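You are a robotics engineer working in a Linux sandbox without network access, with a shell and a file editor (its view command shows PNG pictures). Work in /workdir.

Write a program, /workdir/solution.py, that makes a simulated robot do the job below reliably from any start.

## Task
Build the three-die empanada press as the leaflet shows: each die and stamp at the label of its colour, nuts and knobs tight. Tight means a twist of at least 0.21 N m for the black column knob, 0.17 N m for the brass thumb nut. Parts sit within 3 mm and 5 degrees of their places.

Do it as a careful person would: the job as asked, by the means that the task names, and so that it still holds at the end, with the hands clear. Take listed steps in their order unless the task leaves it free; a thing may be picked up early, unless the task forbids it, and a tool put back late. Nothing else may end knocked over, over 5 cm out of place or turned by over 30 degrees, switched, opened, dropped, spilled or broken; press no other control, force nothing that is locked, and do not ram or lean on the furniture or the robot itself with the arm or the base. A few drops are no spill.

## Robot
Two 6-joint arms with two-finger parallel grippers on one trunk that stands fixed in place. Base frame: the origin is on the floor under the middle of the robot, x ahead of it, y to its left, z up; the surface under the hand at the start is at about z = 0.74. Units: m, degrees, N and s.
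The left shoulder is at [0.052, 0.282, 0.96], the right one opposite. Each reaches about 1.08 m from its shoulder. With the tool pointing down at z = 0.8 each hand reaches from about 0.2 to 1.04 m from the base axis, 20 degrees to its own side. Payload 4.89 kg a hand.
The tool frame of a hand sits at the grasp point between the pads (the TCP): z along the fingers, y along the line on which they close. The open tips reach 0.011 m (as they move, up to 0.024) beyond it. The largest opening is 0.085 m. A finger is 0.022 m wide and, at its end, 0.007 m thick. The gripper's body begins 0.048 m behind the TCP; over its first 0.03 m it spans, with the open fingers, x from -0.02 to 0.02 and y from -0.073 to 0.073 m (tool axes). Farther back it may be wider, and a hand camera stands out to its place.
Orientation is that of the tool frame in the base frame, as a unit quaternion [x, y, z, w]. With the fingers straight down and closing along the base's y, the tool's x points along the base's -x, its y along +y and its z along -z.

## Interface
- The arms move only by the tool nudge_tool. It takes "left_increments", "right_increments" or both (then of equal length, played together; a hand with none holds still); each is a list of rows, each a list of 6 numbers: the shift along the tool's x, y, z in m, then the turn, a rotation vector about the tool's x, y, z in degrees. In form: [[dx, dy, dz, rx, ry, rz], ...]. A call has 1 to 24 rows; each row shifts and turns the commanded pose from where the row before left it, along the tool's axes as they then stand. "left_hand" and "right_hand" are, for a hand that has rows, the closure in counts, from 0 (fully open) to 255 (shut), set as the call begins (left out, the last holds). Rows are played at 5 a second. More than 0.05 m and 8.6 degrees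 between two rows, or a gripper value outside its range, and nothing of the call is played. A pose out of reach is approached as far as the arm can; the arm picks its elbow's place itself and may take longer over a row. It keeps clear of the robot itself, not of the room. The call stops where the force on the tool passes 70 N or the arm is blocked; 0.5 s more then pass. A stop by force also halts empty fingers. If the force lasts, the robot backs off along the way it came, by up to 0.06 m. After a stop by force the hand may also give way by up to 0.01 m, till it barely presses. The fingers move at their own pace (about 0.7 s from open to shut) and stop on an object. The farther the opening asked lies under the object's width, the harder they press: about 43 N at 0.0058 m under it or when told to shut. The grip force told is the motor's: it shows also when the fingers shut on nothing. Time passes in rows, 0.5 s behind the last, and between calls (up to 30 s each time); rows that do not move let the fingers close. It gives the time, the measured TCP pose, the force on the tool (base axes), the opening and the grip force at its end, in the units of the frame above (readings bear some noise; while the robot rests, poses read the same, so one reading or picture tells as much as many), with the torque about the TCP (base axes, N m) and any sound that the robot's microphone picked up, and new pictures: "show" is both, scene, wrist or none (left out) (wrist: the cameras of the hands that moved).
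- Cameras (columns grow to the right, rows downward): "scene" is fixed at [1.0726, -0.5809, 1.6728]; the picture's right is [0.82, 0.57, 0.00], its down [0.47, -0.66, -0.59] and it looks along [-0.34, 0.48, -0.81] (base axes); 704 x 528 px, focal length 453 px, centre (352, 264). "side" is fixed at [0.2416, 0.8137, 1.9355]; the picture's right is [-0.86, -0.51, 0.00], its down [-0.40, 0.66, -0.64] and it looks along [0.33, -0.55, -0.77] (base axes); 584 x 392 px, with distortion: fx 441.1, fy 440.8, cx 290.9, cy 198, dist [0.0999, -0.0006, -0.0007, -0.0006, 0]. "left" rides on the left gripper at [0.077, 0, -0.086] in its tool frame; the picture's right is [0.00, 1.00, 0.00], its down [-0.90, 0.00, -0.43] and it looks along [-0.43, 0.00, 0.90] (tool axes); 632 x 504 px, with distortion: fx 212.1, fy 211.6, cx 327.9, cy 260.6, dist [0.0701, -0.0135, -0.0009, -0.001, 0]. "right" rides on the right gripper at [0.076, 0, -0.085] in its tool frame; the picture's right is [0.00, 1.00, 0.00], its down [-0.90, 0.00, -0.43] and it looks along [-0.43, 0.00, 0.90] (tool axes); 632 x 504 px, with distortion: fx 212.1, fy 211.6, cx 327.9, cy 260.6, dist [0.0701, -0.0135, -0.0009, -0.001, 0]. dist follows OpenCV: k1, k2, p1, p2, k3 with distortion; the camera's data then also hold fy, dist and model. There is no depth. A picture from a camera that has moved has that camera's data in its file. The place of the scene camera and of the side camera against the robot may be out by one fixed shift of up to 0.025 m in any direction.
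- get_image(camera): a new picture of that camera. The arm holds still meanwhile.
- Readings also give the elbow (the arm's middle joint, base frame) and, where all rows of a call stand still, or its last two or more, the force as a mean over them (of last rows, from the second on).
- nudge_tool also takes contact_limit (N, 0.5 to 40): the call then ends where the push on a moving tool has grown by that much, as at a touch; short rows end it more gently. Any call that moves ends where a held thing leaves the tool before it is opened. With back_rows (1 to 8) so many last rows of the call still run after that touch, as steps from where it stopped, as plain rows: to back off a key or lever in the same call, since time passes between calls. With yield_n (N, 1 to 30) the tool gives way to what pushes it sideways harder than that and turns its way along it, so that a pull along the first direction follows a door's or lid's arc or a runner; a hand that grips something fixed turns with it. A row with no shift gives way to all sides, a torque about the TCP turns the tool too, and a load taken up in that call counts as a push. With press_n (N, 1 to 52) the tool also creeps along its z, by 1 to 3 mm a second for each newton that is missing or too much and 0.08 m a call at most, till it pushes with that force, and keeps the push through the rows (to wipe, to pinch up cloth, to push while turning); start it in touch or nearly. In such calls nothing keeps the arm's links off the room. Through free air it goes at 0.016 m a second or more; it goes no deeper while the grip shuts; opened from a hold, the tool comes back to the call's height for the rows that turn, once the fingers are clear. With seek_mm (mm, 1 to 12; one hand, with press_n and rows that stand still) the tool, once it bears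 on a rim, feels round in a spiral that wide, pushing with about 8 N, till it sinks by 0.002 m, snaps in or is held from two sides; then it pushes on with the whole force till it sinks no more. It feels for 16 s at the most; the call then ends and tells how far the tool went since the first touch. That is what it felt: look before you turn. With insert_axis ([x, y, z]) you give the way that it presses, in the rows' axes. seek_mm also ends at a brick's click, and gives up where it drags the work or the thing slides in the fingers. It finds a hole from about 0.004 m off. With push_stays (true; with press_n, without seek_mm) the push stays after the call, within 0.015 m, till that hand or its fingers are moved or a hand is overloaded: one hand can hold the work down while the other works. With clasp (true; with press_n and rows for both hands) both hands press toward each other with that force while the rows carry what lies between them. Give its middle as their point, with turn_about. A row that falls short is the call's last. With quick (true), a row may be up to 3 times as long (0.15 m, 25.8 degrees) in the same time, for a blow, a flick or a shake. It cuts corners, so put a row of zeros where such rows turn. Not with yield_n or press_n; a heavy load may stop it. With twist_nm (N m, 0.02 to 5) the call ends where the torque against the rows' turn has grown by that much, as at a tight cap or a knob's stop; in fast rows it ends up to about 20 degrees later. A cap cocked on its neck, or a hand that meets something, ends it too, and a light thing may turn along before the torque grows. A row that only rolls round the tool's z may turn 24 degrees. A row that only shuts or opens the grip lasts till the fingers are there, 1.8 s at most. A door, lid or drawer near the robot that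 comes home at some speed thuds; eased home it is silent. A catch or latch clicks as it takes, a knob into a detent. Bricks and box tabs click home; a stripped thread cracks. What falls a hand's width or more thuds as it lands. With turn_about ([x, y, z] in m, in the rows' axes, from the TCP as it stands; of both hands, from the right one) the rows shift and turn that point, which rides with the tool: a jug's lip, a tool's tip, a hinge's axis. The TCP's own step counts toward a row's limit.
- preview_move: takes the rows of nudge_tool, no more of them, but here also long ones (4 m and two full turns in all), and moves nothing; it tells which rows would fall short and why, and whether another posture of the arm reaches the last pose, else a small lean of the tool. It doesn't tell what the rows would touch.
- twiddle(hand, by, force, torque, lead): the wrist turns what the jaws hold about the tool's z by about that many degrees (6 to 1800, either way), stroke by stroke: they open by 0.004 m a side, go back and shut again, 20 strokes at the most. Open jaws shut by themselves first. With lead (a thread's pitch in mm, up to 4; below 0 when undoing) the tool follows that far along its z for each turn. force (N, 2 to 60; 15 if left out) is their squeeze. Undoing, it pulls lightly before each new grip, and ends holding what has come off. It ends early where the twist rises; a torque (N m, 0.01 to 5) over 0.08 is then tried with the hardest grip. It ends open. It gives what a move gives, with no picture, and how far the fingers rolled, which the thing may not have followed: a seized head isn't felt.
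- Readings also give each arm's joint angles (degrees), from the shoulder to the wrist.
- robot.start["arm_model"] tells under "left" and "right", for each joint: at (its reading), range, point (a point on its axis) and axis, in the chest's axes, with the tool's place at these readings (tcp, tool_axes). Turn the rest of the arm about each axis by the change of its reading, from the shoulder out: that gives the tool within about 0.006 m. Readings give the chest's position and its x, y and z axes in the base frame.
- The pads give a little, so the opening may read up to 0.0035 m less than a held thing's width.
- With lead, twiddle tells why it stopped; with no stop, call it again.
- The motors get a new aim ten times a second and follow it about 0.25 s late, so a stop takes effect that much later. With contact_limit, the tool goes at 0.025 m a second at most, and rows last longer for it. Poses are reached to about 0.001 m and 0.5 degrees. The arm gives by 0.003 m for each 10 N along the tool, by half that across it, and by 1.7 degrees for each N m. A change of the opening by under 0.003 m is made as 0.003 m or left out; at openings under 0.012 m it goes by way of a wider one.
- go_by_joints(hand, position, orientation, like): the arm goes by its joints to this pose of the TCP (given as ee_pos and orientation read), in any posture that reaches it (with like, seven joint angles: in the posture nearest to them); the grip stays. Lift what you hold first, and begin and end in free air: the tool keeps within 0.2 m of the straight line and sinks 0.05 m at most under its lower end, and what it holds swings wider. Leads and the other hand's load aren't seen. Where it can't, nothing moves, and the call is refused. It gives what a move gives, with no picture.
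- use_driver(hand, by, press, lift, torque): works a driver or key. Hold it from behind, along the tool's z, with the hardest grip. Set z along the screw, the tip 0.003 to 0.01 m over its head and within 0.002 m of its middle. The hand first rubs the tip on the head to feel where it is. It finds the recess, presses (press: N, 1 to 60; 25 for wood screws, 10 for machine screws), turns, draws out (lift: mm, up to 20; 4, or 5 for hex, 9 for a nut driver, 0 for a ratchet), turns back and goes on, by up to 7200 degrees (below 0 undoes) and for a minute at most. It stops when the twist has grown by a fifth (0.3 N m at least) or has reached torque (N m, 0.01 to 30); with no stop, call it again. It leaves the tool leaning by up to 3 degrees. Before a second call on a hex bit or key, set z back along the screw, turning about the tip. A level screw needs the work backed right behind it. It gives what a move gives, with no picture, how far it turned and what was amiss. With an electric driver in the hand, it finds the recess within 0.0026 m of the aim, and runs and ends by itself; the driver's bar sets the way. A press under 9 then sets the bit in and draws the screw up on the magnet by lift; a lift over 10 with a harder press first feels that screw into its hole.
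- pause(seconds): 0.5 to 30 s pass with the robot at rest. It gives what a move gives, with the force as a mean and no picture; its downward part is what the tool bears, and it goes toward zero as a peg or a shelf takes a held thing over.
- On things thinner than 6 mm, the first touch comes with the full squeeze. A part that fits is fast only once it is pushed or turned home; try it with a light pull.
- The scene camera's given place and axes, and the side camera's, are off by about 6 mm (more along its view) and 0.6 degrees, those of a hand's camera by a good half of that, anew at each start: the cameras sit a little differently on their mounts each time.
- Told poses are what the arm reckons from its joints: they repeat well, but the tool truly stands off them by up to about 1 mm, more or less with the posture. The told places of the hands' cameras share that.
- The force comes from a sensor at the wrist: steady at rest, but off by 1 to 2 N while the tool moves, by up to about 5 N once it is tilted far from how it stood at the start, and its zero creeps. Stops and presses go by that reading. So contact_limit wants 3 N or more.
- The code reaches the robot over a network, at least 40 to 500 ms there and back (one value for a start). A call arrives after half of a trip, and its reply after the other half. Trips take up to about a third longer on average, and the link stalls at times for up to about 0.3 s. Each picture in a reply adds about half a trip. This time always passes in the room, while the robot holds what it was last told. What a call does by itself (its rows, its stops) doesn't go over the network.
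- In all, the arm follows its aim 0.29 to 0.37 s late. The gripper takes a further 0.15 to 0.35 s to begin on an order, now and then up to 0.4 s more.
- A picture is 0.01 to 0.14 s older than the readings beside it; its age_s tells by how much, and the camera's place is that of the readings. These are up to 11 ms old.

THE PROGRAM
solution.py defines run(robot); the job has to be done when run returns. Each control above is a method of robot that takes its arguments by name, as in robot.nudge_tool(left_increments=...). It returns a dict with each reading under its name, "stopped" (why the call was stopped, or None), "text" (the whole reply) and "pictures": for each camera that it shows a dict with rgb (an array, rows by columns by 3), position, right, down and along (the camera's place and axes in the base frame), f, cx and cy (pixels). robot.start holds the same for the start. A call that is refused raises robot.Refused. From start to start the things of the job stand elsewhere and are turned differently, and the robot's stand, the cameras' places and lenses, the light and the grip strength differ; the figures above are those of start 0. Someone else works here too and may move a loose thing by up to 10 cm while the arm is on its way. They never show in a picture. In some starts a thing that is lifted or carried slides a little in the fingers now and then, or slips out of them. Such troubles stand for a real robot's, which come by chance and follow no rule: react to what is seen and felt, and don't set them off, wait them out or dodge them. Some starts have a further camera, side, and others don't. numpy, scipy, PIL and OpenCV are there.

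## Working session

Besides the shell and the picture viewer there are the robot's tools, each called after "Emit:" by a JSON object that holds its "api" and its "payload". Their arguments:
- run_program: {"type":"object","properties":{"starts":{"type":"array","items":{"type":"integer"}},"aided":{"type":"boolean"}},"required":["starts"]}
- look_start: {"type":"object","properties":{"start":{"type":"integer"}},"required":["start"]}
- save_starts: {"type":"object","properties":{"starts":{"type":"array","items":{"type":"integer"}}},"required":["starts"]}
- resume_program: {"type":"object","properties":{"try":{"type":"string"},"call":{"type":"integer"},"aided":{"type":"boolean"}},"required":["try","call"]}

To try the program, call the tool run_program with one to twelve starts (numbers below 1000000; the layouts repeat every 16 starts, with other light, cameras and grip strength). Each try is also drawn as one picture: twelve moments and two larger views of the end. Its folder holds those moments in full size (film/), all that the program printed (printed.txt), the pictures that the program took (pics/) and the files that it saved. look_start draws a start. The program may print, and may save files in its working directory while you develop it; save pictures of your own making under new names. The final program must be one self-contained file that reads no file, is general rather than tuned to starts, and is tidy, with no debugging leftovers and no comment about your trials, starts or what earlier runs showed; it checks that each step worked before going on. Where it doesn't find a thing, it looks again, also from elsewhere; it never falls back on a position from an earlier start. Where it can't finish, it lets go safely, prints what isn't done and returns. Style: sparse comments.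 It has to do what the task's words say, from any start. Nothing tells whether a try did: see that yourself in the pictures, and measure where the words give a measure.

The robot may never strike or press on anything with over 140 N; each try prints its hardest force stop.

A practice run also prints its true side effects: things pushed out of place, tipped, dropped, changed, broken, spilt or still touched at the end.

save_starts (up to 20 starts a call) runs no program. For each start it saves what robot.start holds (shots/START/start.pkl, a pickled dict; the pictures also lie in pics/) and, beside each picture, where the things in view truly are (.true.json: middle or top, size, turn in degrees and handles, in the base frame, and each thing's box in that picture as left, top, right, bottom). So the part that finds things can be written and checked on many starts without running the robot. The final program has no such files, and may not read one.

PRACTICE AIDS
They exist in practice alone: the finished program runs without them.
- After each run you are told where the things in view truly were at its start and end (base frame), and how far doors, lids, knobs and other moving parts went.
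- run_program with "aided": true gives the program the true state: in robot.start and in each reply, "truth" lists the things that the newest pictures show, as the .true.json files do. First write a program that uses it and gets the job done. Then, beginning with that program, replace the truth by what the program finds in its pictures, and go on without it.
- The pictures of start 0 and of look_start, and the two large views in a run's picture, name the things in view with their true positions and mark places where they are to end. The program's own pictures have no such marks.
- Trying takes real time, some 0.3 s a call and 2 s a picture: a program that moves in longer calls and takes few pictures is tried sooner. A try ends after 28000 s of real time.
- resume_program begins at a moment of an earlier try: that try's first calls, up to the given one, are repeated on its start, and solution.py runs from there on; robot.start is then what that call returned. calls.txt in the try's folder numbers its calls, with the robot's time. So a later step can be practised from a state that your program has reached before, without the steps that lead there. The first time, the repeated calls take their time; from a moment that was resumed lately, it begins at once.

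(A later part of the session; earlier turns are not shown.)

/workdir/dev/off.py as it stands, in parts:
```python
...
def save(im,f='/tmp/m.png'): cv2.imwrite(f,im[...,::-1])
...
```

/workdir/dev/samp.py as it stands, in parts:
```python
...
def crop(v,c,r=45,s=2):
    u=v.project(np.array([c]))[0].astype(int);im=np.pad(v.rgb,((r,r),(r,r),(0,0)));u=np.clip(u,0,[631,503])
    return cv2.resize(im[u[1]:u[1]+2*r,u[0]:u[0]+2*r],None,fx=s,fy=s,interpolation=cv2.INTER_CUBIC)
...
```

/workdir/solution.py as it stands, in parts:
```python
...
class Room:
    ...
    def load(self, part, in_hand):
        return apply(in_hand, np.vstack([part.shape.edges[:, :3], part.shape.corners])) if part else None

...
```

```bash
cd /workdir; cmp solution.py dev/clean_039.py && echo same; wc -l solution.py; grep -n "open(\|np.load\|pickle\|imwrite\|\.save(" solution.py; ls runs/039_start115 runs/039_start116 runs/039_start109; tail -n 15 runs/039_start109/printed.txt; echo ---; cat runs/039_start115/printed.txt | tail -n 30; echo ---; cat runs/039_start116/printed.txt | tail -n 30
```

```text
same
2325 solution.py
runs/039_start109:
calls.txt
film
film.png
pics
printed.txt
solution.py

runs/039_start115:
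calls.txt
film
film.png
pics
printed.txt
solution.py

runs/039_start116:
calls.txt
film
film.png
pics
printed.txt
solution.py
pad 1: the pad slipped out of the left hand
pad 1: no hand gets at the pad as it lies
pad 1: no hand gets at the pad as it lies
pad 1: no hand gets at the pad as it lies
pad 1: no hand gets at the pad as it lies
pad 1: no hand gets at the pad as it lies
not done: pad 1, pad 2, pad 3, spring 1, spring 2, platen, collar 1, collar 2, knob 1, knob 2, look at the platen, stamp 1, stamp 2, stamp 3, bar, nut 1, nut 2
---
pad 1: the pad slipped out of the left hand
stamp 1: the red stamp did not go in
stamp 3: the green stamp slipped out of the right hand
the press is built
---
pad 1: the fingers missed the pad
pad 2: the pad slipped out of the left hand
the press is built
```

View /workdir/runs/039_start115/film.png

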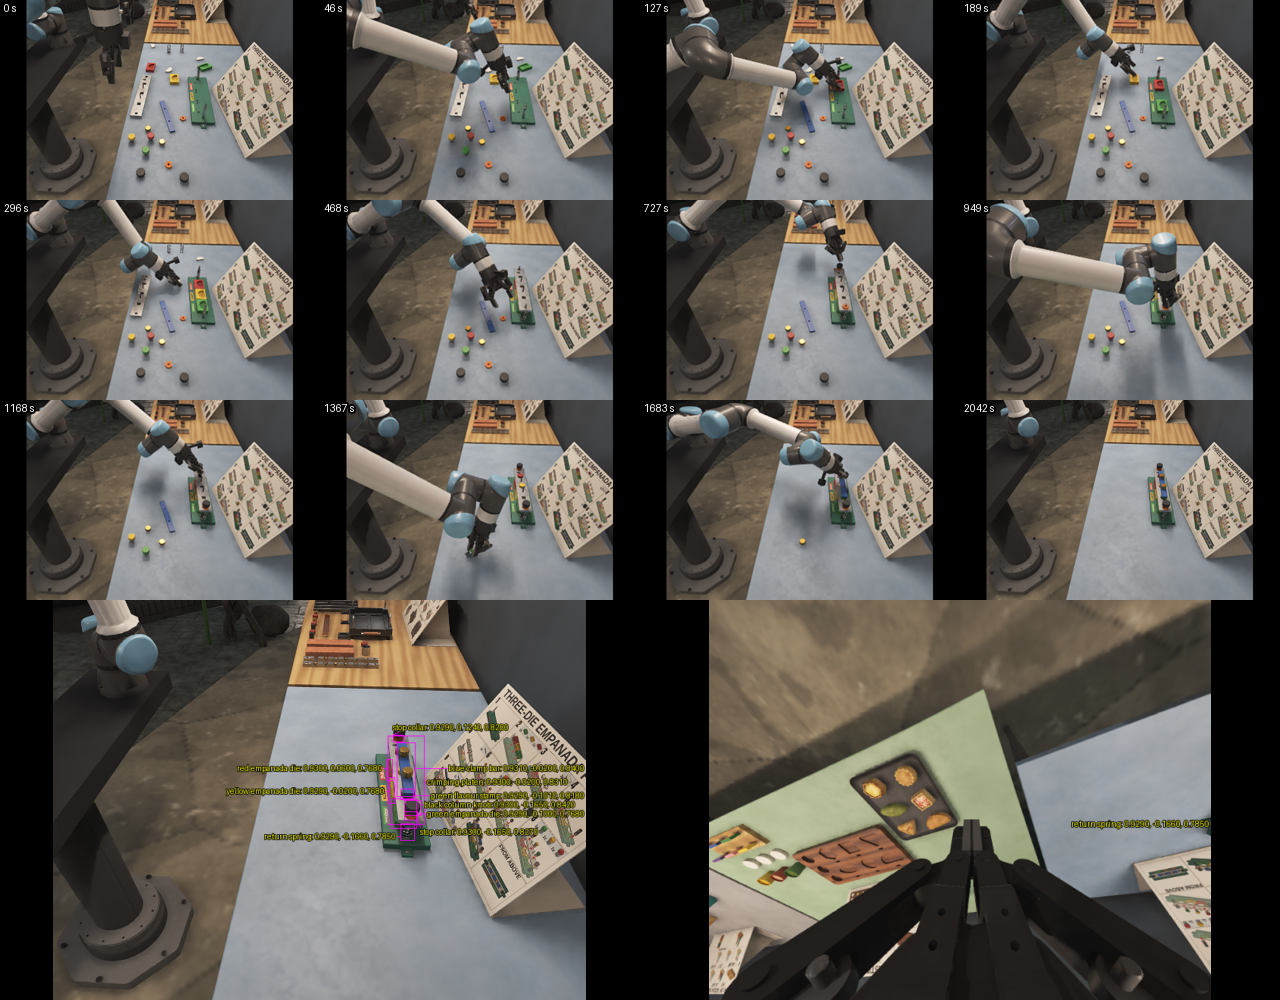

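```bash
cd /workdir; ls runs/039_start115/pics | head -n 120 | tr '\n' ' '; echo; grep -n "get_image\|show" runs/039_start115/calls.txt | head -n 60 | cut -c1-160; grep -n -i "pad" start0/pics/000_scene.true.json 2>/dev/null | head; ls shots | head -n 30 | tr '\n' ' '
```

```text
000_left.json 000_left.png 000_right.json 000_right.png 000_scene.json 000_scene.png 000_side.json 000_side.png 001_left.json 001_left.png 002_left.json 002_left.png 004_right.json 004_right.png 005_right.json 005_right.png 007_left.json 007_left.png 009_left.json 009_left.png 010_left.json 010_left.png 012_left.json 012_left.png 019_left.json 019_left.png 021_left.json 021_left.png 022_right.json 022_right.png 024_right.json 024_right.png 025_right.json 025_right.png 027_right.json 027_right.png 034_right.json 034_right.png 036_right.json 036_right.png 039_right.json 039_right.png 046_right.json 046_right.png 051_right.json 051_right.png 054_left.json 054_left.png 063_left.json 063_left.png 069_left.json 069_left.png 073_left.json 073_left.png 074_left.json 074_left.png 080_left.json 080_left.png 084_left.json 084_left.png 090_left.json 090_left.png 096_left.json 096_left.png 098_left.json 098_left.png 099_left.json 099_left.png 100_left.json 100_left.png 101_left.json 101_left.png 103_left.json 103_left.png 104_left.json 104_left.png 105_left.json 105_left.png 107_left.json 107_left.png 115_left.json 115_left.png 120_left.json 120_left.png 124_left.json 124_left.png 128_left.json 128_left.png 133_left.json 133_left.png 138_left.json 138_left.png 143_left.json 143_left.png 149_left.json 149_left.png 152_left.json 152_left.png 158_left.json 158_left.png 162_left.json 162_left.png 167_left.json 167_left.png 168_left.json 168_left.png 173_left.json 173_left.png 176_left.json 176_left.png 179_left.json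 179_left.png 183_left.json 183_left.png 187_left.json 187_left.png 190_left.json 190_left.png 194_left.json 194_left.png 
0 1 10 11 12 13 14 15 2 3 4 5 6 7 8 9 
```

```bash
cd /workdir; grep -n "def .*pad" solution.py; f=$(ls shots/*/pics/*scene.true.json shots/*/*scene*.true.json 2>/dev/null | head -n 1); echo $f; python3 - <<E
import json,glob
fs=glob.glob('/workdir/shots/**/*scene*.true.json',recursive=True)
print(len(fs))
for f in fs[:4]:
    d=json.load(open(f))
    it=d if isinstance(d,list) else d.get('things',d)
    for t in (it if isinstance(it,list) else it.items()):
        s=json.dumps(t)
        if 'pad' in s: print(f[-40:],s[:400])
E
```

```text
1191:def pads_at(point, heading, lean, spin, width):
2224:    def pad(self, k):
shots/0/pics/000_scene.true.json
16
workdir/shots/3/pics/000_scene.true.json {"name": "ejector pad", "centre": [0.966, 0.368, 0.746], "size": [0.054, 0.027, 0.012], "yaw": -155.0, "tilt": 0, "foot_top_z": [0.74, 0.752], "box": [163, 291, 191, 308]}
workdir/shots/3/pics/000_scene.true.json {"name": "ejector pad", "centre": [0.773, 0.223, 0.746], "size": [0.054, 0.027, 0.012], "yaw": 58.0, "tilt": 0, "foot_top_z": [0.74, 0.752], "box": [286, 311, 317, 328]}
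workdir/shots/3/pics/000_scene.true.json {"name": "ejector pad", "centre": [0.653, 0.526, 0.746], "size": [0.054, 0.027, 0.012], "yaw": 103.0, "tilt": 0, "foot_top_z": [0.74, 0.752], "box": [162, 447, 198, 482]}
workdir/shots/8/pics/000_scene.true.json {"name": "ejector pad", "centre": [0.862, 0.553, 0.746], "size": [0.054, 0.027, 0.012], "yaw": 24.0, "tilt": 0, "foot_top_z": [0.74, 0.752], "box": [78, 378, 112, 402]}
workdir/shots/8/pics/000_scene.true.json {"name": "ejector pad", "centre": [0.689, 0.557, 0.746], "size": [0.054, 0.027, 0.012], "yaw": -132.0, "tilt": 0, "foot_top_z": [0.74, 0.752], "box": [130, 452, 173, 474]}
workdir/shots/8/pics/000_scene.true.json {"name": "ejector pad", "centre": [0.796, 0.473, 0.746], "size": [0.054, 0.027, 0.012], "yaw": 42.0, "tilt": 0, "foot_top_z": [0.74, 0.752], "box": [148, 379, 185, 399]}
workdir/shots/5/pics/000_scene.true.json {"name": "ejector pad", "centre": [0.788, 0.482, 0.746], "size": [0.054, 0.027, 0.012], "yaw": 29.0, "tilt": 0, "foot_top_z": [0.74, 0.752], "box": [252, 459, 288, 486]}
workdir/shots/5/pics/000_scene.true.json {"name": "ejector pad", "centre": [0.817, 0.279, 0.746], "size": [0.054, 0.027, 0.012], "yaw": 85.0, "tilt": 0, "foot_top_z": [0.74, 0.752], "box": [268, 341, 289, 368]}
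workdir/shots/5/pics/000_scene.true.json {"name": "ejector pad", "centre": [0.879, 0.376, 0.746], "size": [0.054, 0.027, 0.012], "yaw": 136.0, "tilt": 0, "foot_top_z": [0.74, 0.752], "box": [217, 384, 243, 412]}
workdir/shots/9/pics/000_scene.true.json {"name": "ejector pad", "centre": [0.96, 0.419, 0.746], "size": [0.054, 0.027, 0.012], "yaw": 84.0, "tilt": 0, "foot_top_z": [0.74, 0.752], "box": [385, 145, 397, 157]}
workdir/shots/9/pics/000_scene.true.json {"name": "ejector pad", "centre": [0.636, 0.345, 0.746], "size": [0.054, 0.027, 0.012], "yaw": 167.0, "tilt": 0, "foot_top_z": [0.74, 0.752], "box": [269, 173, 291, 182]}
workdir/shots/9/pics/000_scene.true.json {"name": "ejector pad", "centre": [0.792, 0.455, 0.746], "size": [0.054, 0.027, 0.012], "yaw": 158.0, "tilt": 0, "foot_top_z": [0.74, 0.752], "box": [320, 148, 339, 156]}
```

```bash
cd /workdir; python3 - <<'E'
from PIL import Image, ImageDraw
import glob,os
names=['096','098','099','100','101','103','104','105','107','115','120','124','128','133','138','143','149','152','158','162']
W,H=316,252
im=Image.new('RGB',(W*5,H*4))
for i,n in enumerate(names):
    p=Image.open(f'runs/039_start115/pics/{n}_left.png').convert('RGB').crop((170,130,486,382))
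    ImageDraw.Draw(p).text((4,4),n,fill=(255,255,0))
    im.paste(p,((i%5)*W,(i//5)*H))
im.save('dev/m115.png')
E
```

```text
(no output)
```

View /workdir/dev/m115.png

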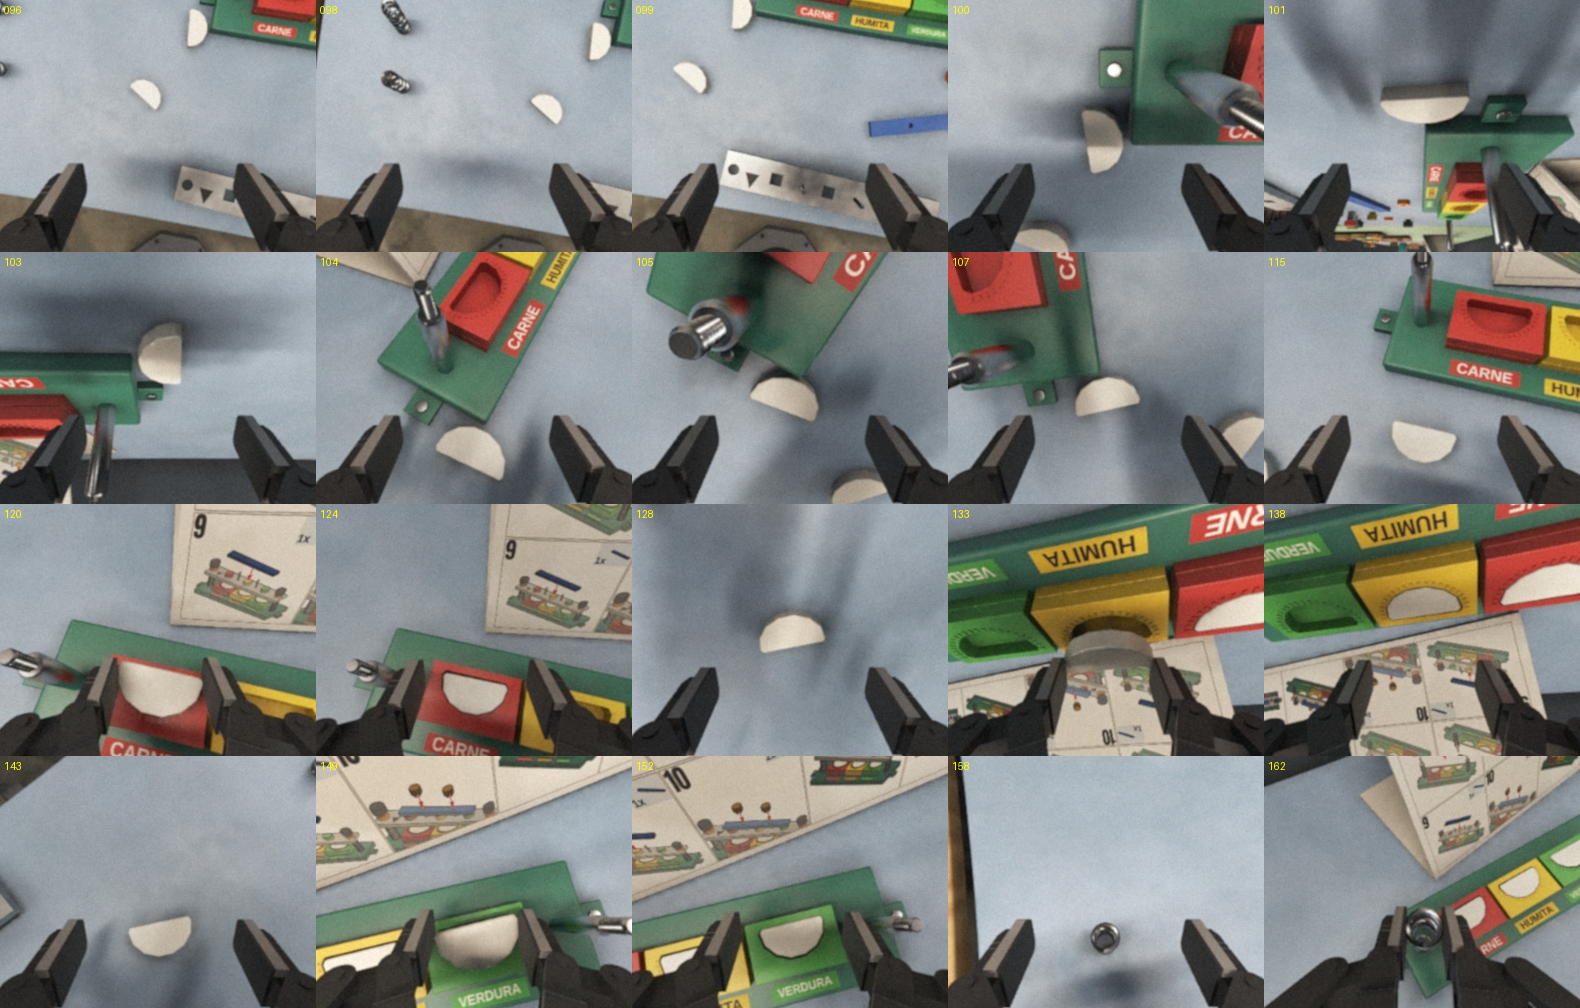

